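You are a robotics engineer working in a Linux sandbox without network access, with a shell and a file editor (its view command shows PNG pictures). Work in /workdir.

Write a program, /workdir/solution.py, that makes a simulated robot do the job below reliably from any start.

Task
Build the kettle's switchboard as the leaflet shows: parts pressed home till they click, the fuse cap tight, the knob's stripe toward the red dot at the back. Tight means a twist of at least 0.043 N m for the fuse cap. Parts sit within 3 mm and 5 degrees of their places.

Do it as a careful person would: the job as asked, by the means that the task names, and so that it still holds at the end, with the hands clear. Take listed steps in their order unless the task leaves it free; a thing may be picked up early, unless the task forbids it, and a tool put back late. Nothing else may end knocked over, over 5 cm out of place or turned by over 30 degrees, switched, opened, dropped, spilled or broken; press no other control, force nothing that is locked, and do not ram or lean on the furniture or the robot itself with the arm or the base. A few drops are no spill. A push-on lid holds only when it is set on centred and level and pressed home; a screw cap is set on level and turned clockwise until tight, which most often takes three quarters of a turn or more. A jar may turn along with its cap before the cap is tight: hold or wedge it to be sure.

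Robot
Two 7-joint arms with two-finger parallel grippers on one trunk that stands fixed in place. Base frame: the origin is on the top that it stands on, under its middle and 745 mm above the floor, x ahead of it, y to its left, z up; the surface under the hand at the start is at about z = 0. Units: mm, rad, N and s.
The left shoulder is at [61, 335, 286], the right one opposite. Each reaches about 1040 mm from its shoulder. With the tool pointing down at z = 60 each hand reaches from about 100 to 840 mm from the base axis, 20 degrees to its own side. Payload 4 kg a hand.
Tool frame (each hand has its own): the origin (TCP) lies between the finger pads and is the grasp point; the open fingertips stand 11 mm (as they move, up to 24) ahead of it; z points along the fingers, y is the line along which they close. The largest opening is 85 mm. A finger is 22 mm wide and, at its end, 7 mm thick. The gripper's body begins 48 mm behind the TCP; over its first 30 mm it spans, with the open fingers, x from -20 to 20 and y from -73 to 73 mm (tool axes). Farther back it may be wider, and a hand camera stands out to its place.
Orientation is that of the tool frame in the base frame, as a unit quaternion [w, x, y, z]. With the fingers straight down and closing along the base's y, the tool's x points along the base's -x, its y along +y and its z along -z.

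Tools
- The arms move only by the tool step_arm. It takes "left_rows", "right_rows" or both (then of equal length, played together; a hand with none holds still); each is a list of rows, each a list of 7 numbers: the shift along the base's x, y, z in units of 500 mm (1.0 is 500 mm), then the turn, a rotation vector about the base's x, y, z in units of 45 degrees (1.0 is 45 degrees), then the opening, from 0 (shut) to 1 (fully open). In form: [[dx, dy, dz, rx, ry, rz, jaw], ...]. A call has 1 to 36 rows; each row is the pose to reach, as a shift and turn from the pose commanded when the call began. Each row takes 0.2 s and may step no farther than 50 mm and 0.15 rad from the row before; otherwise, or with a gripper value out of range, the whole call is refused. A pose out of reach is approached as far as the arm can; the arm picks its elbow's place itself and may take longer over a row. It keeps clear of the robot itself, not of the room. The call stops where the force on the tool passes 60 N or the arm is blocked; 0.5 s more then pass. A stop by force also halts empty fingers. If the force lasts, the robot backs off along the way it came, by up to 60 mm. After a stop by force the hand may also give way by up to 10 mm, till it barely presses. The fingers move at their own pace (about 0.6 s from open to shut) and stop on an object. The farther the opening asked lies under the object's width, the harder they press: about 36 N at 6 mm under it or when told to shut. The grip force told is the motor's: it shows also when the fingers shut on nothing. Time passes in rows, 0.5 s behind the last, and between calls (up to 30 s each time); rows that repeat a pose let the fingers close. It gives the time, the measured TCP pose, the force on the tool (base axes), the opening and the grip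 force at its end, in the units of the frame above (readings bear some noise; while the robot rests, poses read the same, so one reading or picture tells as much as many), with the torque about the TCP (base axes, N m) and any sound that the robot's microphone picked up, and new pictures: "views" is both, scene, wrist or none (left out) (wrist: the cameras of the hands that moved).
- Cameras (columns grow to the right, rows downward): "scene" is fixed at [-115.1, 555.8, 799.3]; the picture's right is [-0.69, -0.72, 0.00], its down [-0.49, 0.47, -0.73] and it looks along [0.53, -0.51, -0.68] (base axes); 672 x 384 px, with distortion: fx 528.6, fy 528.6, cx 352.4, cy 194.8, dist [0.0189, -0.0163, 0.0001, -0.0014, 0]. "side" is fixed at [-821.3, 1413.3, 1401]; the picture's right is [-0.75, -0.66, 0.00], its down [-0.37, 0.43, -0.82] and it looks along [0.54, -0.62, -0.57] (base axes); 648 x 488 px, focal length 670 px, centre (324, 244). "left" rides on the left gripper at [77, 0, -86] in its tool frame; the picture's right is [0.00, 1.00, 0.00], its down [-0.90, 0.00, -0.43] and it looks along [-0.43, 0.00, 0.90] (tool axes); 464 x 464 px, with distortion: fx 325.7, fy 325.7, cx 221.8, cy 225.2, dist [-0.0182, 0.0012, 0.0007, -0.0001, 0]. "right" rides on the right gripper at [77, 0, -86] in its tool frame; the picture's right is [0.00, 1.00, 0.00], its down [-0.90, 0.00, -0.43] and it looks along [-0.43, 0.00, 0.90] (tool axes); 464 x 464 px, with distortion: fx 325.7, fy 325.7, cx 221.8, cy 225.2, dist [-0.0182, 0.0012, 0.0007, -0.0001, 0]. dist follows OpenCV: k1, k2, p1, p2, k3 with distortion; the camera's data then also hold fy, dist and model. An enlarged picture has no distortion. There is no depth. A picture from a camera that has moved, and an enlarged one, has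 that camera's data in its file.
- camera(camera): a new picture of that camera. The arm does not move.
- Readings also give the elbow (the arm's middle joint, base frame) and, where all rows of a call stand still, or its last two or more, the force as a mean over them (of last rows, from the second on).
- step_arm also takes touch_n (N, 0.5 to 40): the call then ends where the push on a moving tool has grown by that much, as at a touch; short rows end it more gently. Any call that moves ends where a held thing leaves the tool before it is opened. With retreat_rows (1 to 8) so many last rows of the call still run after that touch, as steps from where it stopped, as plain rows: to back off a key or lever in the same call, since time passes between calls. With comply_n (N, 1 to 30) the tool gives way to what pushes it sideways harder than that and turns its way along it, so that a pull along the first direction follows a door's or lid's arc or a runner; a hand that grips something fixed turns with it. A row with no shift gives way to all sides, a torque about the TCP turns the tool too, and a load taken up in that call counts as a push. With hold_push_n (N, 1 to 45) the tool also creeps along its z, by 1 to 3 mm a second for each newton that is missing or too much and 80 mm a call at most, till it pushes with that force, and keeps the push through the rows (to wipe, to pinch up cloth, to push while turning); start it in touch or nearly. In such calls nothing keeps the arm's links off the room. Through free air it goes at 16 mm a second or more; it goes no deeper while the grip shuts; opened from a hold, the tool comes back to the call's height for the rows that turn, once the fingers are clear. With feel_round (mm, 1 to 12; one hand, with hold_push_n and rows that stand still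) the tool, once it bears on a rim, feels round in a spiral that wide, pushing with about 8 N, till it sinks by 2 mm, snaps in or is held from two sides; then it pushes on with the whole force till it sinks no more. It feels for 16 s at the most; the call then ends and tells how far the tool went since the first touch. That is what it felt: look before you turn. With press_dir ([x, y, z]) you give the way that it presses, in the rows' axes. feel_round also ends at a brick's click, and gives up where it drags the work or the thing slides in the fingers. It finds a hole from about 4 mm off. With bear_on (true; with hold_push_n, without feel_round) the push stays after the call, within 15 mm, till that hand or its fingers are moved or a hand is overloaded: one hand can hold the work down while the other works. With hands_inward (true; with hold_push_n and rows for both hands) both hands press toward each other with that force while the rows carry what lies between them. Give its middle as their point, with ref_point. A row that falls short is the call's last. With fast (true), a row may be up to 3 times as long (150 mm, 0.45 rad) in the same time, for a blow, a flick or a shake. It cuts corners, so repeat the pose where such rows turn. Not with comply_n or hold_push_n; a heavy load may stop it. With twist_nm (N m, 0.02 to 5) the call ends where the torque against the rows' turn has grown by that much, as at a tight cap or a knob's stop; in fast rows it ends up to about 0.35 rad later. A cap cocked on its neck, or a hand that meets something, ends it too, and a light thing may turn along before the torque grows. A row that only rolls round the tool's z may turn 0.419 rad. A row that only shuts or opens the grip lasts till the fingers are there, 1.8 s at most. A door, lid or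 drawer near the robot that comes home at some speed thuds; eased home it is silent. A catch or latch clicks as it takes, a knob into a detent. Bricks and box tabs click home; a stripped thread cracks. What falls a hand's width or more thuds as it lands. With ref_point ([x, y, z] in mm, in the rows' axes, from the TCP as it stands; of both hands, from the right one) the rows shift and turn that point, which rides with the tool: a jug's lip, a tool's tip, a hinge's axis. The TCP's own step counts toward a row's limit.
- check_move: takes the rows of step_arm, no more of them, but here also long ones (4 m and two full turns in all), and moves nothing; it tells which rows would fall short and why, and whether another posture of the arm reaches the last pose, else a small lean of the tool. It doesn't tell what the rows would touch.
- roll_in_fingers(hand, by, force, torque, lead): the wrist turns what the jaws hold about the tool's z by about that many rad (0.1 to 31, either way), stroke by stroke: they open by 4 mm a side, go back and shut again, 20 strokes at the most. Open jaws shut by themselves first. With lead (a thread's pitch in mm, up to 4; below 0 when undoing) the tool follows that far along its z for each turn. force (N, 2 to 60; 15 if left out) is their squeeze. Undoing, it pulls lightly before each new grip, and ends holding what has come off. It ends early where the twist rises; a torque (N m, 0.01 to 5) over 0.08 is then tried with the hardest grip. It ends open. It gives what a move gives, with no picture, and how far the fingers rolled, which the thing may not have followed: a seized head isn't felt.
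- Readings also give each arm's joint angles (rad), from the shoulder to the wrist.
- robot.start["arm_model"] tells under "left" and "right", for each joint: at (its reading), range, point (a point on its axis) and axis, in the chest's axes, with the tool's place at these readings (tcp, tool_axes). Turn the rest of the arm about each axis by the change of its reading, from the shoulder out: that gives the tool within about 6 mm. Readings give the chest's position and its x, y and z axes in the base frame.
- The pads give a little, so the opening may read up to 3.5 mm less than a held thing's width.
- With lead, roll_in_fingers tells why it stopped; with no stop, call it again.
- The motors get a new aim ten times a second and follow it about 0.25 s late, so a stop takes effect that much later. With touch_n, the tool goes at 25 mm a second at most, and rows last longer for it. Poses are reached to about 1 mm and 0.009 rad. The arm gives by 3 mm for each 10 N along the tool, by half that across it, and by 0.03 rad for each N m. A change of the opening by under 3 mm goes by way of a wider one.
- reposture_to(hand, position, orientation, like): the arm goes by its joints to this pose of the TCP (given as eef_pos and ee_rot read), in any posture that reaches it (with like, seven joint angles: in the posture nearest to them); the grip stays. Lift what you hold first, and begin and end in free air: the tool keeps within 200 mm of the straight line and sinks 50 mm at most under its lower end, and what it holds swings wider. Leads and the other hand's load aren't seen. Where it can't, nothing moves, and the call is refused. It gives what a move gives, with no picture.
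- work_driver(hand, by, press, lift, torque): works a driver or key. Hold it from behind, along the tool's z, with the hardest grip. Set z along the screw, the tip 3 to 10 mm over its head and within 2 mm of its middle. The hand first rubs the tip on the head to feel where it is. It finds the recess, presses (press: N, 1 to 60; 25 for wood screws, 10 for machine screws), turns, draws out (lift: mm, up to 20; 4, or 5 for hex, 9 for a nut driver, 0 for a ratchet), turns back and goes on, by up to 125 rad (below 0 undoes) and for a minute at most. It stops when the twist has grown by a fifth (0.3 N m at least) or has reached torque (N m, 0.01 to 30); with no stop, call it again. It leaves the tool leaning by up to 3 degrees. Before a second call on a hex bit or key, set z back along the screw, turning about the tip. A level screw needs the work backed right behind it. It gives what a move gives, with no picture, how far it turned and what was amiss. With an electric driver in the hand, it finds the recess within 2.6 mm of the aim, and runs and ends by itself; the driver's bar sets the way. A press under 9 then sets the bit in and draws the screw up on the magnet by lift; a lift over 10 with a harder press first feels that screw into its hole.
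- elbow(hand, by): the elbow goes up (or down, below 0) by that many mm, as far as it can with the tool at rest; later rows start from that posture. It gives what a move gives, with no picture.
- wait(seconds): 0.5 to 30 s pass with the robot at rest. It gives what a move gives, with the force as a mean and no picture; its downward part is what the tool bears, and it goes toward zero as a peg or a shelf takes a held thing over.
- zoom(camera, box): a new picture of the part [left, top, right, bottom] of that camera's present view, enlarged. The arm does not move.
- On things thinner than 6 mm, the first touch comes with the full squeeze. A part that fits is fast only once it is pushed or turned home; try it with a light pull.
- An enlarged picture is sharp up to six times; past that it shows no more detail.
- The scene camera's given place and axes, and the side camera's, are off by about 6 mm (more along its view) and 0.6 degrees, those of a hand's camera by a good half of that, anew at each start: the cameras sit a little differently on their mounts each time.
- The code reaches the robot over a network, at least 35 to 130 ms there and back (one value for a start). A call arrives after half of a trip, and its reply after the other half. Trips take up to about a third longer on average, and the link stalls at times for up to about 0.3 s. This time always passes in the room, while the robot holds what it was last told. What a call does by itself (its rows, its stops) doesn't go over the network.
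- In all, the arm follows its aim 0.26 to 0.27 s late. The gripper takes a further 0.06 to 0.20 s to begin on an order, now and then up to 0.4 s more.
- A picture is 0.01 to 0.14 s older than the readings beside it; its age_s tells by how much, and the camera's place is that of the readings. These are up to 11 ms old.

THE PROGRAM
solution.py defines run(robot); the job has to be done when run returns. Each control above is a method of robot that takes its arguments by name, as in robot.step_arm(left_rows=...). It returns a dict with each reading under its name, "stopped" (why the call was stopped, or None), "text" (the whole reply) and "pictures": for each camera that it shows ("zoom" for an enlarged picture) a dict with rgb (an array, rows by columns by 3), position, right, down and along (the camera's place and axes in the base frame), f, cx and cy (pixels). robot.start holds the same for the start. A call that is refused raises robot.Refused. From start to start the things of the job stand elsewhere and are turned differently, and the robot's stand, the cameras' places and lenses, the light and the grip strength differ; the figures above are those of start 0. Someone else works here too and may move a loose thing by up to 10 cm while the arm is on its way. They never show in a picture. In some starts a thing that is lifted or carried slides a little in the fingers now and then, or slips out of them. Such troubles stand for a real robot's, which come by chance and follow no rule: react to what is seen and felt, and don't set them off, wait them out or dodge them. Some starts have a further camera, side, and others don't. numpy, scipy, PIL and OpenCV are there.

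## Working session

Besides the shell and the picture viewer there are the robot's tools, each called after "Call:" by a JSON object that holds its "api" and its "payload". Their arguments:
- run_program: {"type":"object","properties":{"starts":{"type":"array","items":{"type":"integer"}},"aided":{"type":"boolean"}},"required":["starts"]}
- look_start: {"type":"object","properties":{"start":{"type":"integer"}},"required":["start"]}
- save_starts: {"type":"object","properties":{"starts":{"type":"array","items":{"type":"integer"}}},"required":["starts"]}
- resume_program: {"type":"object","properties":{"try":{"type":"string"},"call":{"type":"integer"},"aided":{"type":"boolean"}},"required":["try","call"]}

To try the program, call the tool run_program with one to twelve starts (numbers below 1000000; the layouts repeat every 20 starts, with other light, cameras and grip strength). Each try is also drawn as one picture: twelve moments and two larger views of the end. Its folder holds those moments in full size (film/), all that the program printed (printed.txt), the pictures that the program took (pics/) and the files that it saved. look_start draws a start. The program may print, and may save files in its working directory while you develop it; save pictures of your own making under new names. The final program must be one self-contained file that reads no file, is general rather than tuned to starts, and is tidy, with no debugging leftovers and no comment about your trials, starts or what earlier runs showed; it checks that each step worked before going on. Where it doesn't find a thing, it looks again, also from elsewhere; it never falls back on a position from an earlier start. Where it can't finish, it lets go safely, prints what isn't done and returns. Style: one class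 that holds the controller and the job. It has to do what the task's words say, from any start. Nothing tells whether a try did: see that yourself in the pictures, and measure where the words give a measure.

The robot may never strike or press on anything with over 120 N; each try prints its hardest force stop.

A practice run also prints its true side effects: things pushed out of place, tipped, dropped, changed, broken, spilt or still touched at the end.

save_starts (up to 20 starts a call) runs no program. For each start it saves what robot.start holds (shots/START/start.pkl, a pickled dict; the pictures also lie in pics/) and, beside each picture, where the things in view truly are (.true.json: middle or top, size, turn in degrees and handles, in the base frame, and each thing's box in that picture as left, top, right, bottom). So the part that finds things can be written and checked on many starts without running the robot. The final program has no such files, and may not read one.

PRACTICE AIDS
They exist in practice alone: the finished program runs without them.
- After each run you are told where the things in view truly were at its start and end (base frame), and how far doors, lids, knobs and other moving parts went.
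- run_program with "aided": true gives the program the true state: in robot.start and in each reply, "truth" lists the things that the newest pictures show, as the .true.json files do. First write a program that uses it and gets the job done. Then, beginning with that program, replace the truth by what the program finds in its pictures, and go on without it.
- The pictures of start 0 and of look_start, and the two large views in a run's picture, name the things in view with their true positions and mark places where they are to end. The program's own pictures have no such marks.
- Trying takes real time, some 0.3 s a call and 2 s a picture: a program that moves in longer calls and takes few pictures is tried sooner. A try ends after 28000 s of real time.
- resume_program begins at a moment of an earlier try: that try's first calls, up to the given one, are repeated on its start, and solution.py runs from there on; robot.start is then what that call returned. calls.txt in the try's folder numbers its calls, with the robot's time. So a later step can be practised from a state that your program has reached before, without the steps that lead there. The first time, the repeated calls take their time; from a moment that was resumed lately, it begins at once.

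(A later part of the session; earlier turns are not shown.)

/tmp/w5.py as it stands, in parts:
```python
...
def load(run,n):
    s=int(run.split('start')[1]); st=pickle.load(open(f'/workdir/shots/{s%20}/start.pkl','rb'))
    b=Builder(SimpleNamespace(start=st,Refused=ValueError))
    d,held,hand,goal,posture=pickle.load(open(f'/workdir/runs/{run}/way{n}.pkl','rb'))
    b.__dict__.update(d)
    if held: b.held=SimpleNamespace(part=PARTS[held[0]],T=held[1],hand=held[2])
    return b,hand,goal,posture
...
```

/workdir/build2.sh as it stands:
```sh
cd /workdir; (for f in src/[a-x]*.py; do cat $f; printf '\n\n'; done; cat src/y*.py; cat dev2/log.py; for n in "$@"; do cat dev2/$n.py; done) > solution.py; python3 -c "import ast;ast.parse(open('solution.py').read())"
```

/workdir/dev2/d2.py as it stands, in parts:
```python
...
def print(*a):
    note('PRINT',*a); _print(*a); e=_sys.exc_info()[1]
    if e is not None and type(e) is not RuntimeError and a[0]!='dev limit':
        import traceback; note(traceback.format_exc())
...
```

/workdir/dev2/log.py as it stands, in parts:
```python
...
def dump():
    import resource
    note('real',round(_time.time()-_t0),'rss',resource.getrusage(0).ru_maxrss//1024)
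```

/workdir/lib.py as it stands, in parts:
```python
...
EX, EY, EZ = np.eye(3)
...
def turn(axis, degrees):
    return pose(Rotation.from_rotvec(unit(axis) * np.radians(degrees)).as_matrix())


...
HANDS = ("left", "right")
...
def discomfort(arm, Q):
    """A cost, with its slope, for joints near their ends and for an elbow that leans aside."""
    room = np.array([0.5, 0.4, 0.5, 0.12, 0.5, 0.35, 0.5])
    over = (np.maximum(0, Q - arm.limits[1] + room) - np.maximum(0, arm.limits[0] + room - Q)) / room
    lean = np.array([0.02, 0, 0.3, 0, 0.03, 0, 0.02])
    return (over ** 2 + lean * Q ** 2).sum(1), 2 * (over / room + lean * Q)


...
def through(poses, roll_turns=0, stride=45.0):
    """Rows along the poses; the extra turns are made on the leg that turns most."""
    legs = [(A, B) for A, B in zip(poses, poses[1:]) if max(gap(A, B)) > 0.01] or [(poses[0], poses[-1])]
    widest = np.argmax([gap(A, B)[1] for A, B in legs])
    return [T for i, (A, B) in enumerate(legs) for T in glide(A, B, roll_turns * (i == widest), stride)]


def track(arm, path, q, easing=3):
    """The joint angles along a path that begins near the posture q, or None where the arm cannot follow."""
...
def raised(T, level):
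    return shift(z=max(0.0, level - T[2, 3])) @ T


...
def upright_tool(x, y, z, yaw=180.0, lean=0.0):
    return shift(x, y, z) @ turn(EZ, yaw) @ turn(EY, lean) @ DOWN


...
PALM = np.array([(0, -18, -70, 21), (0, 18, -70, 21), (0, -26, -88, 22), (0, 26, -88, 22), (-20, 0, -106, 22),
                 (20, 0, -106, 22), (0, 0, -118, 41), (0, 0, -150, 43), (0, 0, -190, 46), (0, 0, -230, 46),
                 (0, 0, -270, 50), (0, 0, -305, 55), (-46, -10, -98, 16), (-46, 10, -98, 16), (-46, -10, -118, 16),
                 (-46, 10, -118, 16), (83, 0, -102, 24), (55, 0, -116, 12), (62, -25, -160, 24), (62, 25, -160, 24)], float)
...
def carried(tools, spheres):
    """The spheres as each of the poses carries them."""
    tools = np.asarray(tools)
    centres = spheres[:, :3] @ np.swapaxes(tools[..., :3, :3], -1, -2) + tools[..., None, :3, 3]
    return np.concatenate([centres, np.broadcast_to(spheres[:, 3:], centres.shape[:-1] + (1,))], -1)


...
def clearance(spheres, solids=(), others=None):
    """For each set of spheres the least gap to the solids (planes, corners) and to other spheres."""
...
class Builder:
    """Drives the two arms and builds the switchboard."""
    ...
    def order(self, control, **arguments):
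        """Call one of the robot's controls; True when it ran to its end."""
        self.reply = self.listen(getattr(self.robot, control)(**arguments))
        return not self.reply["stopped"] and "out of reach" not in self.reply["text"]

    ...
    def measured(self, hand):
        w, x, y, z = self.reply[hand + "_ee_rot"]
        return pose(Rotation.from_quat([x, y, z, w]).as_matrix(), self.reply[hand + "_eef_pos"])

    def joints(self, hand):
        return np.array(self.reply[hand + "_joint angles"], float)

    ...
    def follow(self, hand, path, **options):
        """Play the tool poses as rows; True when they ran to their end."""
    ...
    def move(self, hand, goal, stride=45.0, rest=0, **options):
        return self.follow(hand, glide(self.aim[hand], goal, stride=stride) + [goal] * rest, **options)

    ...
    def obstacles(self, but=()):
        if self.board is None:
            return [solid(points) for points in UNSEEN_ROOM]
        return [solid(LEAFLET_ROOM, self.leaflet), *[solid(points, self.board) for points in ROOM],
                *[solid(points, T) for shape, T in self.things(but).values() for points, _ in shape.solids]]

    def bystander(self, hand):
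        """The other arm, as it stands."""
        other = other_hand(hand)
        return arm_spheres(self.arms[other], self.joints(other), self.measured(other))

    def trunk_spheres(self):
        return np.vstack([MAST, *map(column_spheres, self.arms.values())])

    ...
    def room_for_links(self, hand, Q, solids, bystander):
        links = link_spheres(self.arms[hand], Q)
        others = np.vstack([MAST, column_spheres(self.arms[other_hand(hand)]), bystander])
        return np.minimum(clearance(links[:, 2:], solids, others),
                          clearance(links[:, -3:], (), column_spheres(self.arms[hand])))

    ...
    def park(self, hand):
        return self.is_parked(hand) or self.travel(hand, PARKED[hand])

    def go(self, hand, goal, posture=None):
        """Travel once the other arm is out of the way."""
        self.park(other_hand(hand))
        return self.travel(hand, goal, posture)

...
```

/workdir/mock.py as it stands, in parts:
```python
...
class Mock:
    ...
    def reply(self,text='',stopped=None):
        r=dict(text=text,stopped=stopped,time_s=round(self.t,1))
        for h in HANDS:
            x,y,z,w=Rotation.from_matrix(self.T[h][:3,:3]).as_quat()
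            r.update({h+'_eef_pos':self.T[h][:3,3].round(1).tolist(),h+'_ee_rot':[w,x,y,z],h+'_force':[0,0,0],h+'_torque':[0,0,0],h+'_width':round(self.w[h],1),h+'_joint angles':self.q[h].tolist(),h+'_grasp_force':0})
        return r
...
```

Call:
{"api": "run_program", "payload": {"starts": [19,16,12,5,39], "aided": true}}

```text
start 19: the program ran to its end; ended at 745 s after 419 calls; force stops 0; side effects: none; picture: runs/029_start19/film.png
truly, at the start (base frame, mm): fuse middle [385.0, 250.0, 27.0], turned -90.0 degrees; fuse holder middle [153.0, 354.0, 11.0], turned -64.0 degrees; pilot lamp middle [108.0, -8.0, 11.0], turned 165.0 degrees; red switch middle [306.0, -313.0, 26.0], turned 93.0 degrees; three-pin socket middle [463.0, 268.0, 20.0], turned 129.0 degrees; white switch middle [157.0, 175.0, 26.0], turned 105.0 degrees; two-pin socket middle [199.0, 247.0, 25.0], turned -25.0 degrees; timer unit middle [326.0, -460.0, 21.0], turned 142.0 degrees; cover frame middle [205.0, -60.0, 24.0], turned -90.0 degrees; fuse cap middle [365.0, 307.0, 20.0], turned -55.0 degrees; timer knob middle [322.0, -358.0, 18.0], turned 59.0 degrees; night light middle [196.0, -441.0, 25.0], turned -174.0 degrees; leaflet middle [560.0, -160.0, 133.0], turned -90.0 degrees; switchboard case middle [330.0, -60.0, 34.0], turned -90.0 degrees; green work board middle [290.0, -60.0, 14.0], turned -90.0 degrees
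truly, at the end (base frame, mm): fuse middle [330.0, 41.0, 70.0], turned -90.0 degrees; fuse holder middle [330.0, 41.0, 58.0], turned 90.0 degrees; pilot lamp middle [330.0, 18.0, 56.0], turned 90.0 degrees; red switch middle [330.0, -4.0, 56.0], turned 90.0 degrees; three-pin socket middle [330.0, -38.0, 55.0], turned -90.0 degrees; white switch middle [330.0, -71.0, 56.0], turned 90.0 degrees; two-pin socket middle [330.0, -105.0, 55.0], turned -90.0 degrees; timer unit middle [330.0, -150.0, 60.0], turned -90.0 degrees; cover frame middle [330.0, -60.0, 64.0], turned -90.0 degrees; fuse cap middle [330.0, 41.0, 81.0], turned -120.0 degrees; timer knob middle [330.0, -150.0, 79.0], turned -90.0 degrees; night light middle [330.0, -105.0, 79.0], turned -90.0 degrees
The switchboard is built.

start 16: the program ran to its end; ended at 992 s after 567 calls; force stops 0; side effects: none; picture: runs/029_start16/film.png
truly, at the start (base frame, mm): fuse middle [385.0, 250.0, 27.0], turned -90.0 degrees; fuse holder middle [203.0, 200.0, 28.0], turned -76.0 degrees; pilot lamp middle [261.0, -522.0, 17.0], turned -78.0 degrees; red switch middle [340.0, -231.0, 26.0], turned 74.0 degrees; three-pin socket middle [447.0, 237.0, 23.0], turned 157.0 degrees; white switch middle [156.0, 129.0, 26.0], turned 78.0 degrees; two-pin socket middle [116.0, -67.0, 20.0], turned -11.0 degrees; timer unit middle [450.0, -424.0, 28.0], turned -59.0 degrees; cover frame middle [205.0, -60.0, 24.0], turned -90.0 degrees; fuse cap middle [306.0, 331.0, 11.0], turned 56.0 degrees; timer knob middle [332.0, -313.0, 18.0], turned 35.0 degrees; night light middle [304.0, -361.0, 34.0], turned -177.0 degrees; leaflet middle [563.0, -158.0, 133.0], turned -90.0 degrees;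 switchboard case middle [330.0, -60.0, 34.0], turned -90.0 degrees; green work board middle [290.0, -60.0, 14.0], turned -90.0 degrees
truly, at the end (base frame, mm): fuse middle [330.0, 41.0, 70.0], turned 157.0 degrees; fuse holder middle [330.0, 41.0, 58.0], turned -90.0 degrees; pilot lamp middle [330.0, 18.0, 56.0], turned 90.0 degrees; red switch middle [330.0, -4.0, 56.0], turned 90.0 degrees; three-pin socket middle [330.0, -38.0, 55.0], turned -90.0 degrees; white switch middle [331.0, -72.0, 56.0], turned 90.0 degrees; two-pin socket middle [330.0, -105.0, 55.0], turned -90.0 degrees; timer unit middle [330.0, -150.0, 60.0], turned -90.0 degrees; cover frame middle [330.0, -60.0, 64.0], turned -90.0 degrees; fuse cap middle [330.0, 41.0, 81.0], turned -19.0 degrees; timer knob middle [330.0, -150.0, 79.0], turned -90.0 degrees; night light middle [330.0, -106.0, 80.0], turned -90.0 degrees
Trouble with the red switch: the fingers did not close on it as they should.
Trouble with the three-pin socket: it has left the fingers.
Trouble with the two-pin socket: it has left the fingers.
Trouble with the cover frame: it has left the fingers.
Trouble with the fuse: it has left the fingers.
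Trouble with the fuse: the fingers did not close on it as they should.
Trouble with the fuse: the fingers did not close on it as they should.
Trouble with the fuse cap: it has left the fingers.
Trouble with the night light: it has left the fingers.
The switchboard is built.

start 12: the program ran to its end; ended at 1388 s after 804 calls; force stops 0; side effects: pressed on wallx- with the arm or base; picture: runs/029_start12/film.png
truly, at the start (base frame, mm): fuse middle [435.0, 250.0, 27.0], turned -90.0 degrees; fuse holder middle [235.0, 195.0, 28.0], turned -176.0 degrees; pilot lamp middle [470.0, -4.0, 26.0], turned -123.0 degrees; red switch middle [405.0, -234.0, 26.0], turned 173.0 degrees; three-pin socket middle [261.0, 334.0, 20.0], turned 135.0 degrees; white switch middle [325.0, 141.0, 26.0], turned 25.0 degrees; two-pin socket middle [175.0, 284.0, 21.0], turned -176.0 degrees; timer unit middle [413.0, -479.0, 21.0], turned -54.0 degrees; cover frame middle [255.0, -60.0, 24.0], turned -90.0 degrees; fuse cap middle [371.0, 360.0, 11.0], turned 59.0 degrees; timer knob middle [450.0, -284.0, 18.0], turned -87.0 degrees; night light middle [323.0, -500.0, 23.0], turned 133.0 degrees; switchboard case middle [380.0, -60.0, 34.0], turned -90.0 degrees; green work board middle [340.0, -60.0, 14.0], turned -90.0 degrees; leaflet middle [617.0, -161.0, 133.0], turned -90.0 degrees
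truly, at the end (base frame, mm): fuse middle [381.0, 41.0, 70.0], turned -73.0 degrees; fuse holder middle [381.0, 41.0, 59.0], turned 90.0 degrees; pilot lamp middle [381.0, 18.0, 56.0], turned -90.0 degrees; red switch middle [381.0, -4.0, 56.0], turned 90.0 degrees; three-pin socket middle [381.0, -38.0, 55.0], turned -90.0 degrees; white switch middle [381.0, -71.0, 56.0], turned 90.0 degrees; two-pin socket middle [380.0, -105.0, 55.0], turned 90.0 degrees; timer unit middle [380.0, -150.0, 60.0], turned -90.0 degrees; cover frame middle [380.0, -60.0, 64.0], turned -90.0 degrees; fuse cap middle [381.0, 41.0, 81.0], turned 24.0 degrees; timer knob middle [380.0, -150.0, 79.0], turned -90.0 degrees; night light middle [380.0, -104.0, 79.0], turned -90.0 degrees
Trouble with the fuse holder: it is not where it was seen.
Trouble with the red switch: it has left the fingers.
Trouble with the fuse: it has left the fingers.
Trouble with the fuse: it is not where it was seen.
Trouble with the fuse: it is not where it was seen.
Trouble with the fuse: it is not where it was seen.
Trouble with the fuse: it is not where it was seen.
Trouble with the fuse: it is not to be seen.
Trouble with the fuse cap: it has left the fingers.
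Trouble with the timer knob: it has left the fingers.
Trouble with the timer knob: the way to it is barred.
Trouble with the timer knob: the way with it is barred.
Trouble with the night light: it has left the fingers.
Trouble with the night light: the way to it is barred.
The switchboard is built.

start 5: the program ran to its end; ended at 949 s after 563 calls; force stops 0; side effects: none; picture: runs/029_start5/film.png
truly, at the start (base frame, mm): fuse middle [385.0, 200.0, 27.0], turned -90.0 degrees; fuse holder middle [78.0, 110.0, 19.0], turned -146.0 degrees; pilot lamp middle [190.0, -337.0, 26.0], turned -38.0 degrees; red switch middle [303.0, -280.0, 26.0], turned -109.0 degrees; three-pin socket middle [178.0, 166.0, 25.0], turned -112.0 degrees; white switch middle [188.0, 86.0, 26.0], turned -175.0 degrees; two-pin socket middle [180.0, 233.0, 25.0], turned 177.0 degrees; timer unit middle [312.0, -345.0, 30.0], turned -61.0 degrees; cover frame middle [205.0, -110.0, 24.0], turned -90.0 degrees; fuse cap middle [257.0, 213.0, 20.0], turned 111.0 degrees; timer knob middle [404.0, -335.0, 18.0], turned -52.0 degrees; night light middle [409.0, -517.0, 25.0], turned -159.0 degrees; switchboard case middle [330.0, -110.0, 34.0], turned -90.0 degrees; leaflet middle [559.0, -197.0, 133.0], turned -90.0 degrees; green work board middle [290.0, -110.0, 14.0], turned -90.0 degrees
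truly, at the end (base frame, mm): fuse middle [330.0, -9.0, 70.0], turned -97.0 degrees; fuse holder middle [330.0, -9.0, 58.0], turned -90.0 degrees; pilot lamp middle [330.0, -31.0, 56.0], turned -90.0 degrees; red switch middle [330.0, -54.0, 56.0], turned -90.0 degrees; three-pin socket middle [330.0, -88.0, 55.0], turned -90.0 degrees; white switch middle [330.0, -121.0, 56.0], turned 90.0 degrees; two-pin socket middle [330.0, -155.0, 55.0], turned -90.0 degrees; timer unit middle [330.0, -199.0, 60.0], turned -89.0 degrees; cover frame middle [330.0, -110.0, 64.0], turned -90.0 degrees; fuse cap middle [330.0, -9.0, 81.0], turned 13.0 degrees; timer knob middle [330.0, -199.0, 79.0], turned -91.0 degrees; night light middle [330.0, -155.0, 79.0], turned -90.0 degrees; steeping pan middle [245.0, 820.0, 25.0], turned -90.0 degrees
Trouble with the red switch: it has left the fingers.
Trouble with the timer unit: it is not where it was seen.
Trouble with the cover frame: it has left the fingers.
Trouble with the fuse: it has left the fingers.
Trouble with the fuse cap: it has left the fingers.
Trouble with the timer knob: it has left the fingers.
The switchboard is built.

start 39: the program ran to its end; ended at 1227 s after 691 calls; force stops 0; side effects: pressed on wallx- with the arm or base; picture: runs/029_start39/film.png
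truly, at the start (base frame, mm): fuse middle [385.0, 250.0, 27.0], turned -90.0 degrees; fuse holder middle [153.0, 354.0, 11.0], turned -64.0 degrees; pilot lamp middle [108.0, -8.0, 11.0], turned 165.0 degrees; red switch middle [306.0, -313.0, 26.0], turned 93.0 degrees; three-pin socket middle [462.0, 268.0, 20.0], turned 129.0 degrees; white switch middle [157.0, 175.0, 26.0], turned 105.0 degrees; two-pin socket middle [199.0, 247.0, 25.0], turned -25.0 degrees; timer unit middle [326.0, -460.0, 21.0], turned 142.0 degrees; cover frame middle [205.0, -60.0, 24.0], turned -90.0 degrees; fuse cap middle [365.0, 307.0, 20.0], turned -55.0 degrees; timer knob middle [322.0, -358.0, 18.0], turned 59.0 degrees; night light middle [196.0, -441.0, 25.0], turned -174.0 degrees; switchboard case middle [330.0, -60.0, 34.0], turned -90.0 degrees; green work board middle [290.0, -60.0, 14.0], turned -90.0 degrees; leaflet middle [560.0, -160.0, 133.0], turned -90.0 degrees
truly, at the end (base frame, mm): fuse middle [330.0, 41.0, 70.0], turned -102.0 degrees; fuse holder middle [330.0, 41.0, 58.0], turned 90.0 degrees; pilot lamp middle [330.0, 19.0, 56.0], turned 91.0 degrees; red switch middle [330.0, -4.0, 56.0], turned 90.0 degrees; three-pin socket middle [330.0, -38.0, 55.0], turned -90.0 degrees; white switch middle [330.0, -71.0, 56.0], turned 90.0 degrees; two-pin socket middle [330.0, -105.0, 55.0], turned -90.0 degrees; timer unit middle [330.0, -149.0, 60.0], turned -90.0 degrees; cover frame middle [330.0, -60.0, 64.0], turned -90.0 degrees; fuse cap middle [330.0, 41.0, 81.0], turned -117.0 degrees; timer knob middle [330.0, -149.0, 79.0], turned -89.0 degrees; night light middle [330.0, -104.0, 79.0], turned 90.0 degrees
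Trouble with the two-pin socket: it has left the fingers.
Trouble with the two-pin socket: it is not where it was seen.
Trouble with the cover frame: it has left the fingers.
Trouble with the fuse: it has left the fingers.
Trouble with the fuse cap: it has left the fingers.
Trouble with the night light: it has left the fingers.
Trouble with the night light: the way to it is barred.
Trouble with the night light: the way to it is barred.
Trouble with the night light: the way to it is barred.
The switchboard is built.
```

```bash
cd /workdir && cat src/d_arm.py
```

```text
# ---------------------------------------------------------------- arm kinematics

HANDS = ("left", "right")
DOWN = pose(np.diag([-1.0, 1.0, -1.0]))
CAMERA_PLACE = np.array([77.0, 0.0, -86.0])
CAMERA_IN_TOOL = pose(np.array([[0, 1, 0], [-0.9027, 0, -0.4303], [-0.4303, 0, 0.9027]]).T, CAMERA_PLACE)
ELBOW_UP = np.array([0.0, 0.5, 0.0, 1.7, 0.0, 0.9, 0.0])


def other_hand(hand):
    return HANDS[1 - HANDS.index(hand)]


def make_arm(model, chest):
    return SimpleNamespace(at=np.array(model["at"]), limits=np.array(model["range"]).T,
                           points=apply(chest, model["point"]), axes=unit(np.array(model["axis"]) @ chest[:3, :3].T),
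                           tool=chest @ pose(np.array(model["tool_axes"]).T, model["tcp"]))


def forward(arm, Q):
    """Joint places, joint axes and tool poses for rows of joint angles."""
    R, t = np.tile(np.eye(3), (len(Q), 1, 1)), np.zeros((len(Q), 3))
    places, axes = [], []
    for point, axis, angle in zip(arm.points, arm.axes, (Q - arm.at).T):
        places.append(R @ point + t)
        axes.append(R @ axis)
        K = np.cross(np.eye(3), axis)
        R = R @ (np.eye(3) + np.sin(angle)[:, None, None] * K + (1 - np.cos(angle))[:, None, None] * (K @ K))
        t = places[-1] - R @ point
    tools = np.tile(np.eye(4), (len(Q), 1, 1))
    tools[:, :3, :3], tools[:, :3, 3] = R @ arm.tool[:3, :3], R @ arm.tool[:3, 3] + t
    return np.stack(places, 1), np.stack(axes, 1), tools


def discomfort(arm, Q):
    """A cost, with its slope, for joints near their ends and for an elbow that leans aside."""
    room = np.array([0.5, 0.4, 0.5, 0.12, 0.5, 0.35, 0.5])
    over = (np.maximum(0, Q - arm.limits[1] + room) - np.maximum(0, arm.limits[0] + room - Q)) / room
    lean = np.array([0.02, 0, 0.3, 0, 0.03, 0, 0.02])
    return (over ** 2 + lean * Q ** 2).sum(1), 2 * (over / room + lean * Q)


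def solve_joints(arm, targets, Q, easing=26):
    """Joint angles for the tool poses, found from Q and eased for so many rounds, and which of the poses were reached."""
    Q = np.array(Q, float)
    for left in range(easing + 4, -1, -1):
        places, axes, tools = forward(arm, Q)
        error = np.c_[(targets[:, :3, 3] - tools[:, :3, 3]) / 300,
                      Rotation.from_matrix(targets[:, :3, :3] @ tools[:, :3, :3].transpose(0, 2, 1)).as_rotvec()]
        if not left:
            return Q, np.linalg.norm(error, axis=1) < 0.006
        J = np.concatenate([np.cross(axes, tools[:, None, :3, 3] - places) / 300, axes], 2)
        back = J @ np.linalg.inv(J.transpose(0, 2, 1) @ J + 1e-3 * np.eye(6))
        ease = -np.clip(0.15 * discomfort(arm, Q)[1], -0.25, 0.25) * (left > 4)
        step = ease + np.einsum("nij,nj->ni", back, error - np.einsum("nij,ni->nj", J, ease))
        step /= np.maximum(1, np.abs(step).max(1, keepdims=True) / 0.5)
        Q = np.clip(Q + step, arm.limits[0] + 0.02, arm.limits[1] - 0.02)


def seed_postures(arm, target):
    """Elbow-up postures that face the target's wrist, with several twists of elbow and wrist."""
    reach = target[:3, 3] - 300 * target[:3, 2] - arm.points[1]
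    facing = np.arctan2(reach[1], reach[0]) * np.sign(arm.axes[0, 2])
    seeds = [ELBOW_UP + (facing + swing, 0, swing * 1.3, 0, wrist, bend, roll)
             for swing, wrist, bend in ((0, 0, 0), (0, 0, -1.7), (0.7, 1.3, 0), (-0.7, -1.3, 0), (0, 1.3, -1.7), (0, -1.3, -1.7))
             for roll in (-1.6, 1.6)]
    return np.clip(seeds, *arm.limits)


def best_postures(arm, target):
    """The different postures that reach a tool pose, the easiest first, each with its cost; a straight wrist costs more."""
    seeds = seed_postures(arm, target)
    Q, reached = solve_joints(arm, np.tile(target, (len(seeds), 1, 1)), seeds)
    costs, found = discomfort(arm, Q)[0] + np.maximum(0, 0.35 - np.abs(Q[:, 5])), []
    for i in np.argsort(costs):
        if reached[i] and all(np.abs(Q[i] - posture).max() > 0.3 for posture, _ in found):
            found.append((Q[i], costs[i]))
    return found


def glide(A, B, roll_turns=0, stride=45.0):
    """Tool poses from A to B, a row apart: the tool leans over directly and rolls about itself on the way."""
    lean = np.cross(A[:3, 2], B[:3, 2])
    lean = unit(lean) * np.radians(angle_between(A[:3, 2], B[:3, 2]))
    rest = (twist([*lean, 0, 0, 0]) @ A)[:3, :3].T @ B[:3, :3]
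    roll = np.arctan2(rest[1, 0], rest[0, 0]) + 2 * np.pi * roll_turns
    way = B[:3, 3] - A[:3, 3]
    count = int(max(np.linalg.norm(way) / stride, np.hypot(np.linalg.norm(lean), roll) / 0.14)) + 1
    return [pose((twist([*lean * t, 0, 0, 0]) @ A @ turn(EZ, np.degrees(roll) * t))[:3, :3], A[:3, 3] + way * t)
            for t in np.arange(1, count + 1) / count]


def through(poses, roll_turns=0, stride=45.0):
    """Rows along the poses; the extra turns are made on the leg that turns most."""
    legs = [(A, B) for A, B in zip(poses, poses[1:]) if max(gap(A, B)) > 0.01] or [(poses[0], poses[-1])]
    widest = np.argmax([gap(A, B)[1] for A, B in legs])
    return [T for i, (A, B) in enumerate(legs) for T in glide(A, B, roll_turns * (i == widest), stride)]


def track(arm, path, q, easing=3):
    """The joint angles along a path that begins near the posture q, or None where the arm cannot follow."""
    Q = [q]
    for T in path:
        found, reached = solve_joints(arm, T[None], Q[-1][None], easing)
        if not reached[0] or np.abs(found[0] - Q[-1]).max() > 0.6:
            return None
        Q.append(found[0])
    return np.array(Q[1:])


def alike(arm, first, second):
    """Whether two postures hold the elbow and the wrist in much the same way."""
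    elbows = forward(arm, np.array([first, second]))[0][:, 3]
    return np.linalg.norm(elbows[0] - elbows[1]) < 160 and np.abs(first - second)[4:].max() < 1.2


def bend(posture):
    """To which side the wrist is bent. A swing of the joints with a thing in the hand has to keep to one side."""
    return posture[..., 5] > 0


def short_swings(arm, first, last):
    """Postures on the way to the last, so close together that the tool goes about straight from one to the next."""
    places = forward(arm, np.linspace(first, last, 20))[2][:, :3, 3]
    stray = np.linalg.norm(places - np.linspace(places[0], places[-1], 20), axis=1).max()
    if stray < 130 and places[:, 2].min() > places[[0, -1], 2].min() - 30 and abs(first - last)[4] < 2:
        return [last]
    return short_swings(arm, first, (first + last) / 2) + short_swings(arm, (first + last) / 2, last)


def raised(T, level):
    return shift(z=max(0.0, level - T[2, 3])) @ T


def detour(A, B):
    """A pose half way between two, drawn in to where the arms have most room."""
    path = glide(A, B, stride=10)
    T = path[len(path) // 2].copy()
    T[0, 3] = 330
    return T


def upright_tool(x, y, z, yaw=180.0, lean=0.0):
    return shift(x, y, z) @ turn(EZ, yaw) @ turn(EY, lean) @ DOWN


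def camera_over(x, y, z, yaw=180.0, lean=0.0):
    """The tool pose that puts its camera at this place."""
    return upright_tool(x, y, z, yaw, lean) @ shift(*-CAMERA_PLACE)


PARKED = {"left": upright_tool(290, 540, 320), "right": upright_tool(290, -540, 320)}
STATIONS = [(hand, camera_over(x, side * y - 20, 430, lean=lean)) for hand, side in zip(HANDS, (1, -1))
            for x, y, lean in ((430, 400, 25), (430, 140, 25), (300, 140, 0), (300, 400, 0))]
FURTHER_STATIONS = [(hand, camera_over(x, side * y - 20, 400, 180 + side * yaw, lean)) for hand, side in zip(HANDS, (1, -1))
                    for x, y, yaw, lean in ((500, 480, 0, 35), (480, 280, -50, 25), (380, 0, -70, 15), (230, 0, 0, 20),
                                            (260, 230, 0, 10), (250, 560, 0, 15))]


# ---------------------------------------------------------------- the robot as spheres (x, y, z, radius) among solids

def tip_depth(opening):
    return float(np.interp(opening, (0, 10, 25, 40, 50, 60, 70, 85), (24.2, 24.4, 23.9, 22.5, 21, 18.9, 16.4, 11)))


def chain(a, b, radius, count):
    return np.c_[np.linspace(a, b, count), np.full(count, float(radius))]


PALM = np.array([(0, -18, -70, 21), (0, 18, -70, 21), (0, -26, -88, 22), (0, 26, -88, 22), (-20, 0, -106, 22),
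                 (20, 0, -106, 22), (0, 0, -118, 41), (0, 0, -150, 43), (0, 0, -190, 46), (0, 0, -230, 46),
                 (0, 0, -270, 50), (0, 0, -305, 55), (-46, -10, -98, 16), (-46, 10, -98, 16), (-46, -10, -118, 16),
                 (-46, 10, -118, 16), (83, 0, -102, 24), (55, 0, -116, 12), (62, -25, -160, 24), (62, 25, -160, 24)], float)
MAST = np.vstack([chain((0, 0, 15), (0, 0, 75), 47, 3), chain((55, 0, 105), (-100, 0, 105), 32, 6),
                  chain((0, 0, 130), (-170, 0, 780), 24, 18), [(-140, 0, 880, 90)]])


def hand_spheres(opening):
    y, z = opening / 2, tip_depth(opening)
    crank = 0.8 * (1 - opening / 85) - 0.12
    knuckle, link = np.array([0, y + 25.7, z - 51]), np.array([0, 30.6 + 31.7 * np.cos(crank), -83.5 + 31.7 * np.sin(crank)])
    finger = [chain((x, y + 3.3, z - 3.3), (x, y + 3.3, z - 34), 3.3, 6) for x in (-7.7, 0, 7.7)]
    finger += [chain((x, y + 1, z - 1), (x, y + 5.6, z - 1), 1, 2) for x in (-10, 10)]
    finger += [chain((x, y + 8, z - 10), (x, y + 8, z - 34), 4.5, 4) for x in (-3.5, 3.5)]
    for x in (-8, 8):
        finger += [chain((x, y + 8, z - 43), knuckle + (x, 0, 0), 7, 3), chain(knuckle + (x, 0, -8), link + (x, 0, 0), 8, 5),
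                   chain((1.5 * x, y + 7, z - 46), (1.5 * x, 13, -77), 7.5, 4)[:3]]
    finger = np.vstack(finger)
    return np.vstack([finger, finger * (1, -1, 1, 1), PALM])


def carried(tools, spheres):
    """The spheres as each of the poses carries them."""
    tools = np.asarray(tools)
    centres = spheres[:, :3] @ np.swapaxes(tools[..., :3, :3], -1, -2) + tools[..., None, :3, 3]
    return np.concatenate([centres, np.broadcast_to(spheres[:, 3:], centres.shape[:-1] + (1,))], -1)


def link_spheres(arm, Q):
    """Upper arm and forearm for rows of joint angles."""
    places = forward(arm, np.atleast_2d(Q))[0]
    centres = np.concatenate([np.linspace(places[:, 1], places[:, 3], 8, axis=1),
                              np.linspace(places[:, 3], places[:, 5], 6, axis=1)[:, 1:]], 1)
    radii = np.array([60, 58, 54, 52, 50, 50, 56, 60, 54, 48, 46, 46, 52.0])
    return np.concatenate([centres, np.broadcast_to(radii[:, None], centres.shape[:2] + (1,))], -1)


def arm_spheres(arm, posture, tool):
    return np.vstack([link_spheres(arm, posture)[0], carried(tool, np.vstack([PALM, chain((0, -30, -20), (0, 30, -20), 45, 2)]))])


def column_spheres(arm):
    x, y = arm.points[0, :2]
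    return np.vstack([chain((x, y, 10), (x, y, 220), 48, 8), [(x, y, 286, 62)]])


def clearance(spheres, solids=(), others=None):
    """For each set of spheres the least gap to the solids (planes, corners) and to other spheres."""
    spheres = np.asarray(spheres, np.float32)
    flat = spheres.reshape(-1, 4)
    low, high = flat[:, :3] - flat[:, 3:] - 40, flat[:, :3] + flat[:, 3:] + 40
    gaps = np.full(len(flat), 40, np.float32)
    for planes, corners in solids:
        near = np.flatnonzero(((high > corners.min(0)) & (low < corners.max(0))).all(1))
        gaps[near] = np.minimum(gaps[near], (flat[near, :3] @ planes[:, :3].T + planes[:, 3]).max(1) - flat[near, 3])
    if others is not None:
        for x, y, z, radius in others[((others[:, :3] + others[:, 3:] > low.min(0))
                                       & (others[:, :3] - others[:, 3:] < high.max(0))).all(1)].astype(np.float32):
            gaps = np.minimum(gaps, np.sqrt((flat[:, 0] - x) ** 2 + (flat[:, 1] - y) ** 2 + (flat[:, 2] - z) ** 2) - flat[:, 3] - radius)
    return gaps.reshape(spheres.shape[:-1]).min(-1)


def solid(points, T=np.eye(4)):
    corners = apply(T, points)
    return planes_of(corners).astype(np.float32), corners
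```

```bash
cd /workdir && for r in 029_start12 029_start39; do echo == $r; grep -n "blocked\|stopped\|Stopped\|barred\|REFUSED\|NONE" runs/$r/log.txt | grep -v "touch\|twist" | cut -c1-420 | head -14; done
```

```text
== 029_start12
899:#696 t=1197.3 cpu=0.0 step right 4 _dropping<travel  p=[395.3, -325.1, 76.9] F=[0.1, 0.0, 1.0] M=[0.0, -0.03, 0.01] w=43.2 q=[-1.2, 1.1, -1.1, 2.0, 0.4, 0.7, 1.2] the right upper arm leant on something, up to 188 N | hardest press of base, trunk or arm so far: 187 N | stops so far: 1 | stopped in row 3 (right hand): the arm was blocked (upper arm on something outside); the commanded pose is now the measured one e
900:PRINT Trouble with the timer knob: the way to it is barred.
911:#705 t=1220.1 cpu=0.1 step right 20 _dropping<travel  p=[340.9, -316.9, 68.5] F=[0.3, 0.4, 1.0] M=[0.01, 0.01, 0.03] w=24.3 q=[-1.2, 1.0, -0.9, 2.1, 0.0, 0.7, 0.8] the right upper arm leant on something, up to 236 N | hardest press of base, trunk or arm so far: 235 N | stops so far: 2 | stopped in row 16 (right hand): the arm was blocked (upper arm on something outside); the commanded pose is now the measured one
912:#706 t=1223.5 cpu=0.4 step right 14 _dropping<travel  p=[330.9, -320.4, 130.5] F=[0.0, 0.3, -1.2] M=[0.01, 0.01, 0.01] w=24.3 q=[-1.4, 1.0, -1.0, 2.1, 0.0, 0.8, 1.1] the right upper arm leant on something, up to 200 N | hardest press of base, trunk or arm so far: 235 N | stops so far: 3 | stopped in row 7 (right hand): the arm was blocked (upper arm on something outside); the commanded pose is now the measured on
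913:PRINT Trouble with the timer knob: the way with it is barred.
1007:#777 t=1338.8 cpu=2.6 step right 16 _dropping<travel  p=[417.8, -386.4, 186.1] F=[0.1, 0.3, 1.0] M=[0.01, 0.0, -0.03] w=52.0 q=[1.7, -1.1, 1.7, 1.8, 0.4, 1.2, 1.2] the right upper arm leant on something, up to 415 N | hardest press of base, trunk or arm so far: 414 N | stops so far: 4 | stopped in row 12 (right hand): the arm was blocked (upper arm on something outside); the commanded pose is now the measured on
1008:PRINT Trouble with the night light: the way to it is barred.
== 029_start39
776:#589 t=1031.8 cpu=1.7 step right 11 _dropping<travel  p=[331.4, -330.3, 131.1] F=[0.8, -0.4, -0.4] M=[0.02, -0.02, -0.04] w=55.5 q=[-1.4, 1.0, -1.0, 2.1, 0.0, 0.9, 2.0] the right upper arm leant on something, up to 352 N | hardest press of base, trunk or arm so far: 351 N | stops so far: 1 | stopped in row 10 (right hand): the arm was blocked (upper arm on something outside); the commanded pose is now the measure
777:PRINT Trouble with the night light: the way to it is barred.
779:#590 t=1035.6 cpu=1.8 step right 4 _dropping<travel  p=[332.0, -331.2, 130.5] F=[0.2, -0.5, 0.9] M=[0.03, 0.03, 0.0] w=55.5 q=[-1.4, 1.0, -1.0, 2.1, -0.0, 0.9, 2.1] the right upper arm leant on something, up to 208 N | hardest press of base, trunk or arm so far: 351 N | stops so far: 2 | stopped in row 2 (right hand): the arm was blocked (upper arm on something outside); the commanded pose is now the measured one
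780:PRINT Trouble with the night light: the way to it is barred.
782:#591 t=1039.3 cpu=1.9 step right 4 _dropping<travel  p=[330.9, -335.0, 130.4] F=[0.3, 0.4, 1.5] M=[-0.08, 0.02, 0.04] w=55.5 q=[-1.4, 1.0, -0.9, 2.1, -0.1, 0.9, 2.2] the right upper arm leant on something, up to 401 N | hardest press of base, trunk or arm so far: 399 N | stops so far: 3 | stopped in row 2 (right hand): the arm was blocked (upper arm on something outside); the commanded pose is now the measured on
783:PRINT Trouble with the night light: the way to it is barred.
843:REFUSED reposture_to swing<travel it found no way there; nothing moved
```

```bash
cd /workdir && f(){ grep -v zoom runs/$1/log.txt | awk -v a=$2 -v b=$3 '/^#/{n=substr($1,2)+0} n>=a&&n<=b' | sed -e 's/ M=\[[^]]*\]//' -e 's/ F=\[[^]]*\]//' -e 's/cpu=[0-9.]* //' -e 's/_dropping<//' -e 's/ e=\[.*//' -e 's/, /,/g' | cut -c1-165; }; f 029_start12 684 698; echo; f 029_start12 772 779; echo; f 029_start39 578 590
```

```text
#684 t=1166.8 step right 2 pick  p=[409.0,-234.5,68.4] w=43.7 q=[-0.3,0.7,-0.8,2.1,0.8,0.7,0.6] 
#685 t=1169.8 step right 12 feel_way {'touch_n': 6} p=[407.8,-233.7,42.0] w=43.7 q=[-0.3,0.7,-0.8,2.1,0.9,0.6,0.6] 
#686 t=1171.8 step right 1 grip  p=[407.8,-233.8,42.2] w=24.3 q=[-0.3,0.7,-0.8,2.1,0.9,0.6,0.6] 
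#687 t=1173.1 step right 4 pick  p=[409.2,-232.8,71.4] w=24.3 q=[-0.3,0.7,-0.8,2.1,0.8,0.7,0.6] 
#688 t=1178.0 step right 20 travel  p=[394.7,-271.7,76.9] w=24.3 q=[0.1,0.5,-0.1,2.2,0.1,0.5,-1.3] 
#689 t=1179.4 step right 4 travel  p=[393.0,-279.8,77.7] w=24.3 q=[0.2,0.5,0.0,2.2,-0.0,0.5,-1.7] 
>> sight_held [8.82,-0.14,-20.81] r[-35.0,-84.2,35.7] sure False at [393.2,-270.9,56.9] tilt 89.6 yaw -180.0
#691 t=1181.0 step right 2 put_down  p=[393.2,-280.3,62.1] w=24.3 q=[0.2,0.5,0.0,2.2,-0.1,0.5,-1.6] 
#692 t=1184.0 step right 11 feel_way {'touch_n': 4} p=[392.8,-280.8,42.2] w=24.3 q=[0.1,0.6,0.0,2.2,-0.1,0.4,-1.6] stopped in row 11 (right hand): the force on the t
#693 t=1185.2 step right 1 grip  p=[392.8,-280.8,42.2] w=32.0 q=[0.1,0.6,0.0,2.2,-0.1,0.4,-1.6] 
#694 t=1186.7 step right 4 back_off  p=[391.9,-280.8,86.4] w=32.0 q=[0.2,0.4,0.0,2.2,-0.1,0.5,-1.6] 
>> plan timer knob right cost 4.61 w 25 spare 18 grasp [12.49,-12.3,26.03] r[52.6,-21.5,126.9] slant 45 rest [308.0,-316.0,9.6] tilt 0.0 yaw 45.0
#695 t=1195.1 step right 20 travel  p=[393.1,-322.1,74.9] w=43.2 q=[-1.2,1.1,-1.1,2.1,0.4,0.7,1.0] 
#696 t=1197.3 step right 4 travel  p=[395.3,-325.1,76.9] w=43.2 q=[-1.2,1.1,-1.1,2.0,0.4,0.7,1.2] the right upper arm leant on something,up to 188 N | hardest press 
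PRINT Trouble with the timer knob: the way to it is barred.
#697 t=1198.7 step right 4 back_off  p=[395.8,-351.8,111.6] w=43.2 q=[-1.3,1.0,-1.2,2.0,0.4,0.9,1.2] hardest press of base,trunk or arm so far: 187 N | stops so far:
>> plan timer knob right cost 4.75 w 25 spare 18 grasp [11.11,-10.93,25.58] r[23.3,56.8,-40.3] slant 30 rest [308.0,-316.0,9.6] tilt 0.0 yaw -45.0
#698 t=1207.1 step right 20 travel  p=[392.8,-320.2,78.6] w=43.2 q=[-0.7,0.6,-0.4,2.1,-0.4,0.7,-0.7] hardest press of base,trunk or arm so far: 187 N | stops so far:

#772 t=1332.0 step right 6 travel  p=[396.4,-421.0,320.4] w=84.7 q=[0.6,-0.3,0.8,2.1,0.2,0.8,0.1] hardest press of base,trunk or arm so far: 235 N | stops so far: 3
>> fit_in_place night light sup 0.29 col -0.99 [-1.9,-3.3,0.0] tilt 0.0 yaw 0.0
>> search night light night light [400.2,-271.7,27.6] tilt 88.8 yaw 55.9
>> plan night light right cost 2.72 w 34 spare 18 grasp [16.65,-0.0,41.83] r[46.6,-0.0,173.9] slant 59 seat [380.4,-104.4,61.0] tilt 0.0 yaw 90.0
#777 t=1338.8 step right 16 travel  p=[417.8,-386.4,186.1] w=52.0 q=[1.7,-1.1,1.7,1.8,0.4,1.2,1.2] the right upper arm leant on something,up to 415 N | hardest press
PRINT Trouble with the night light: the way to it is barred.
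>> plan night light right cost 3.69 w 34 spare 18 grasp [16.72,0.0,43.72] r[0.0,45.0,0.0] slant 44 seat [380.4,-104.4,61.0] tilt 0.0 yaw 90.0
>> find_way right swings 2 [417.8,-386.4,186.1] tilt 140.5 yaw 72.2 -> [419.6,-343.6,77.7] tilt 136.2 yaw -77.1
#778 t=1345.0 repo right 0 swing<travel  p=[396.8,-386.8,369.0] w=52.0 q=[0.6,-0.2,0.9,1.8,-0.1,1.2,0.4] the right upper arm leant on something,up to 448 N | hardest
#779 t=1348.4 repo right 0 swing<travel  p=[419.5,-343.2,129.5] w=52.0 q=[-0.4,0.7,0.1,1.8,-0.6,1.3,-0.5] hardest press of base,trunk or arm so far: 448 N | stops so

#579 t=1008.8 step right 2 pick  p=[338.2,-240.5,75.8] w=56.3 q=[0.4,0.4,0.1,2.3,-0.2,0.4,-1.2] 
#580 t=1011.8 step right 12 feel_way {'touch_n': 6} p=[337.4,-239.7,46.4] w=56.3 q=[0.3,0.5,0.1,2.4,-0.2,0.3,-1.2] 
#581 t=1013.7 step right 1 grip  p=[337.3,-239.5,47.4] w=37.8 q=[0.3,0.5,0.1,2.4,-0.2,0.3,-1.2] 
#582 t=1015.0 step right 4 pick  p=[336.7,-240.3,76.9] w=37.8 q=[0.3,0.4,0.1,2.3,-0.2,0.4,-1.2] 
#583 t=1019.7 step right 20 travel  p=[333.0,-283.1,82.5] w=37.8 q=[-0.3,0.4,-0.6,2.3,0.6,0.5,0.8] 
>> sight_held [-27.52,0.45,-21.88] r[-68.9,68.9,-69.5] sure False at [333.6,-255.6,60.6] tilt 89.4 yaw 179.7
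#585 t=1021.3 step right 2 put_down  p=[330.9,-283.2,68.2] w=37.8 q=[-0.3,0.5,-0.6,2.4,0.6,0.4,0.8] 
#586 t=1024.3 step right 11 feel_way {'touch_n': 4} p=[331.5,-283.0,48.1] w=37.8 q=[-0.2,0.5,-0.5,2.4,0.7,0.3,0.7] stopped in row 11 (right hand): the force on the t
#587 t=1025.5 step right 1 grip  p=[331.4,-283.7,47.9] w=44.8 q=[-0.2,0.5,-0.5,2.4,0.7,0.3,0.7] 
#588 t=1026.9 step right 4 back_off  p=[334.1,-282.1,92.3] w=44.8 q=[-0.4,0.4,-0.7,2.3,0.5,0.5,0.9] 
>> plan night light right cost 3.22 w 38 spare 18 grasp [-0.0,-17.46,43.24] r[23.5,-23.5,87.8] slant 60 seat [330.1,-105.1,61.0] tilt 0.0 yaw 89.8
#589 t=1031.8 step right 11 travel  p=[331.4,-330.3,131.1] w=55.5 q=[-1.4,1.0,-1.0,2.1,0.0,0.9,2.0] the right upper arm leant on something,up to 352 N | hardest pres
PRINT Trouble with the night light: the way to it is barred.
>> plan night light right cost 4.72 w 38 spare 18 grasp [-0.0,-17.46,43.24] r[23.5,-23.5,87.8] slant 60 seat [330.1,-105.1,61.0] tilt 0.0 yaw 89.8
#590 t=1035.6 step right 4 travel  p=[332.0,-331.2,130.5] w=55.5 q=[-1.4,1.0,-1.0,2.1,-0.0,0.9,2.1] the right upper arm leant on something,up to 208 N | hardest pres
PRINT Trouble with the night light: the way to it is barred.
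>> plan night light right cost 6.22 w 38 spare 18 grasp [-0.0,-17.46,43.24] r[23.5,-23.5,87.8] slant 60 seat [330.1,-105.1,61.0] tilt 0.0 yaw 89.8
```

```bash
cd /workdir && ls runs/029_start39 | tr '\n' ' '; sed -n '588,590p' runs/029_start39/calls.txt | cut -c1-600; sed -n 1,3p runs/029_start39/calls.txt | cut -c1-400; sed -n 776p runs/029_start39/log.txt; python3 - <<'EOF'
import pickle,numpy as np
st=pickle.load(open('/workdir/shots/19/start.pkl','rb'))
print(st['arm_model']['right'])
EOF
```

```text
calls.txt film film.png log.txt pics printed.txt solution.py state275.pkl state289.pkl state367.pkl state442.pkl state483.pkl state576.pkl state76.pkl views00.pkl views01.pkl views02.pkl views03.pkl views04.pkl views05.pkl 588 1026.9 s step_arm
589 1031.8 s step_arm
590 1035.6 s step_arm
1 0.8 s step_arm
2 1.8 s step_arm
3 6.5 s step_arm
#589 t=1031.8 cpu=1.7 step right 11 _dropping<travel  p=[331.4, -330.3, 131.1] F=[0.8, -0.4, -0.4] M=[0.02, -0.02, -0.04] w=55.5 q=[-1.4, 1.0, -1.0, 2.1, 0.0, 0.9, 2.0] the right upper arm leant on something, up to 352 N | hardest press of base, trunk or arm so far: 351 N | stops so far: 1 | stopped in row 10 (right hand): the arm was blocked (upper arm on something outside); the commanded pose is now the measured one e=[0.0, 0.0, 0.0]
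{'at': [0.46269, 0.45239, -0.22724, 1.37235, 0.10158, 1.32802, 2.44922], 'range': [[-3.05433, 3.05433], [-2.19911, 2.19911], [-3.05433, 3.05433], [0.03491, 2.53073], [-3.05433, 3.05433], [-2.04204, 2.04204], [-3.05433, 3.05433]], 'point': [[60.0, -330.0, -128.3], [62.4, -334.8, 0.0], [147.5, -299.5, 189.3], [225.9, -253.4, 379.1], [377.7, -119.3, 329.7], [456.7, -53.5, 304.2], [456.7, -53.4, 136.8]], 'axis': [[0.0, 0.0, 1.0], [-0.4464, 0.8948, 0.0], [-0.3911, -0.1951, -0.8994], [-0.6163, 0.7814, 0.0985], [-0.7472, -0.6196, 0.2402], [-0.6383, 0.7698, 0.0], [-0.0001, -0.0001, 1.0]], 'slides': [False, False, False, False, False, False, False], 'tcp': [456.7, -53.4, -5.3], 'tool_axes': [[-1.0, 0.0, -0.0001], [0.0, 1.0, 0.0001], [0.0001, 0.0001, -1.0]]}
```

```bash
cd /workdir && cat > dev2/ik.py <<'EOF'

def run(robot):
    b=Builder(robot); data=[]; rng=np.random.default_rng(int(robot.start['left_eef_pos'][0]))
    for hand in HANDS: b.move(hand, raised(b.aim[hand],330))
    for hand in HANDS*2: b.park(hand)
    hand='right' if int(robot.start['left_eef_pos'][0])%2 else 'left'; side=1 if hand=='left' else -1
    arm=b.arms[hand]; b.go(hand,upright_tool(340,side*150,260))
    n=0
    while n<70:
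        goal=upright_tool(rng.uniform(250,420),side*rng.uniform(0,300),rng.uniform(170,260),rng.uniform(0,360),rng.choice([0,15,30,45,60]))@turn(EZ,rng.uniform(0,360))
        path=through([b.aim[hand],goal],int(rng.choice([0,0,1,-1])))
        if len(path)>45: continue
        Qs=[track(arm,path,b.joints(hand),e) for e in (3,0)]
        if Qs[0] is None or discomfort(arm,Qs[0])[0].max()>max(1.2,discomfort(arm,b.joints(hand)[None])[0][0]+.3): continue
        if b.room_for_links(hand,Qs[0],b.obstacles(),b.bystander(hand)).min()<20: continue
        if clearance(carried(path,PALM),b.obstacles(),b.trunk_spheres()).min()<20: continue
        k=int(rng.choice([3,20])); n+=1
        for i in range(0,len(path),k):
            q0,start,t0=b.joints(hand),b.aim[hand],b.reply['time_s']
            ok=b.follow(hand,path[i:i+k])
            data.append(dict(hand=hand,n=n,q0=q0,start=start,path=path[i:i+k],q1=b.joints(hand),ok=ok,dt=b.reply['time_s']-t0,end=b.measured(hand),text=b.reply['text'][-300:]))
            if not ok: break
        if n%10==0:
            q0=b.joints(hand); b.order('wait',seconds=3); data.append(dict(hand=hand,n=n,q0=q0,start=b.aim[hand],path=[],q1=b.joints(hand),ok=True,dt=3,end=b.measured(hand),text=''))
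        if discomfort(arm,b.joints(hand)[None])[0][0]>1.0 or not ok: b.go(hand,upright_tool(340,side*150,260))
        _pickle.dump((arm,data),open('ik.pkl','wb'))
EOF
sh build2.sh ik
```

```text
(no output)
```

Call:
{"api": "run_program", "payload": {"starts": [19,16], "aided": true}}

```text
start 19: the program ran to its end; ended at 406 s after 232 calls; force stops 0; side effects: none; picture: runs/030_start19/film.png
truly, at the start (base frame, mm): fuse middle [385.0, 250.0, 27.0], turned -90.0 degrees; fuse holder middle [153.0, 354.0, 11.0], turned -64.0 degrees; pilot lamp middle [108.0, -8.0, 11.0], turned 165.0 degrees; red switch middle [306.0, -313.0, 26.0], turned 93.0 degrees; three-pin socket middle [463.0, 268.0, 20.0], turned 129.0 degrees; white switch middle [157.0, 175.0, 26.0], turned 105.0 degrees; two-pin socket middle [199.0, 247.0, 25.0], turned -25.0 degrees; timer unit middle [326.0, -460.0, 21.0], turned 142.0 degrees; cover frame middle [205.0, -60.0, 24.0], turned -90.0 degrees; fuse cap middle [365.0, 307.0, 20.0], turned -55.0 degrees; timer knob middle [322.0, -358.0, 18.0], turned 59.0 degrees; night light middle [196.0, -441.0, 25.0], turned -174.0 degrees; leaflet middle [560.0, -160.0, 133.0], turned -90.0 degrees; switchboard case middle [330.0, -60.0, 34.0], turned -90.0 degrees; green work board middle [290.0, -60.0, 14.0], turned -90.0 degrees
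truly, at the end (base frame, mm): fuse middle [385.0, 250.0, 27.0], turned -90.0 degrees; fuse holder middle [153.0, 354.0, 11.0], turned -64.0 degrees; pilot lamp middle [108.0, -8.0, 11.0], turned 165.0 degrees; red switch middle [306.0, -313.0, 26.0], turned 93.0 degrees; three-pin socket middle [463.0, 268.0, 20.0], turned 129.0 degrees; white switch middle [157.0, 175.0, 26.0], turned 105.0 degrees; two-pin socket middle [199.0, 247.0, 25.0], turned -25.0 degrees; timer unit middle [326.0, -460.0, 21.0], turned 142.0 degrees; cover frame middle [205.0, -60.0, 24.0], turned -90.0 degrees; fuse cap middle [365.0, 307.0, 20.0], turned -55.0 degrees; timer knob middle [322.0, -358.0, 18.0], turned 59.0 degrees; switchboard case middle [330.0, -60.0, 34.0], turned -90.0 degrees; green work board middle [290.0, -60.0, 14.0], turned -90.0 degrees; leaflet middle [560.0, -160.0, 133.0], turned -90.0 degrees

start 16: the program ran to its end; ended at 472 s after 273 calls; force stops 0; side effects: none; picture: runs/030_start16/film.png
truly, at the start (base frame, mm): fuse middle [385.0, 250.0, 27.0], turned -90.0 degrees; fuse holder middle [203.0, 200.0, 28.0], turned -76.0 degrees; pilot lamp middle [261.0, -522.0, 17.0], turned -78.0 degrees; red switch middle [340.0, -231.0, 26.0], turned 74.0 degrees; three-pin socket middle [447.0, 237.0, 23.0], turned 157.0 degrees; white switch middle [156.0, 129.0, 26.0], turned 78.0 degrees; two-pin socket middle [116.0, -67.0, 20.0], turned -11.0 degrees; timer unit middle [450.0, -424.0, 28.0], turned -59.0 degrees; cover frame middle [205.0, -60.0, 24.0], turned -90.0 degrees; fuse cap middle [306.0, 331.0, 11.0], turned 56.0 degrees; timer knob middle [332.0, -313.0, 18.0], turned 35.0 degrees; night light middle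 [304.0, -361.0, 34.0], turned -177.0 degrees; leaflet middle [563.0, -158.0, 133.0], turned -90.0 degrees; switchboard case middle [330.0, -60.0, 34.0], turned -90.0 degrees; green work board middle [290.0, -60.0, 14.0], turned -90.0 degrees
truly, at the end (base frame, mm): fuse middle [385.0, 250.0, 27.0], turned -90.0 degrees; fuse holder middle [203.0, 200.0, 28.0], turned -76.0 degrees; pilot lamp middle [261.0, -522.0, 17.0], turned -78.0 degrees; red switch middle [340.0, -231.0, 26.0], turned 74.0 degrees; three-pin socket middle [447.0, 237.0, 23.0], turned 157.0 degrees; white switch middle [156.0, 129.0, 26.0], turned 78.0 degrees; two-pin socket middle [116.0, -67.0, 20.0], turned -11.0 degrees; timer unit middle [450.0, -424.0, 28.0], turned -59.0 degrees; cover frame middle [205.0, -60.0, 24.0], turned -90.0 degrees; fuse cap middle [306.0, 331.0, 11.0], turned 56.0 degrees; timer knob middle [332.0, -313.0, 18.0], turned 35.0 degrees; night light middle [304.0, -361.0, 34.0], turned -177.0 degrees; switchboard case middle [330.0, -60.0, 34.0], turned -90.0 degrees; green work board middle [290.0, -60.0, 14.0], turned -90.0 degrees; leaflet middle [563.0, -158.0, 133.0], turned -90.0 degrees
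```

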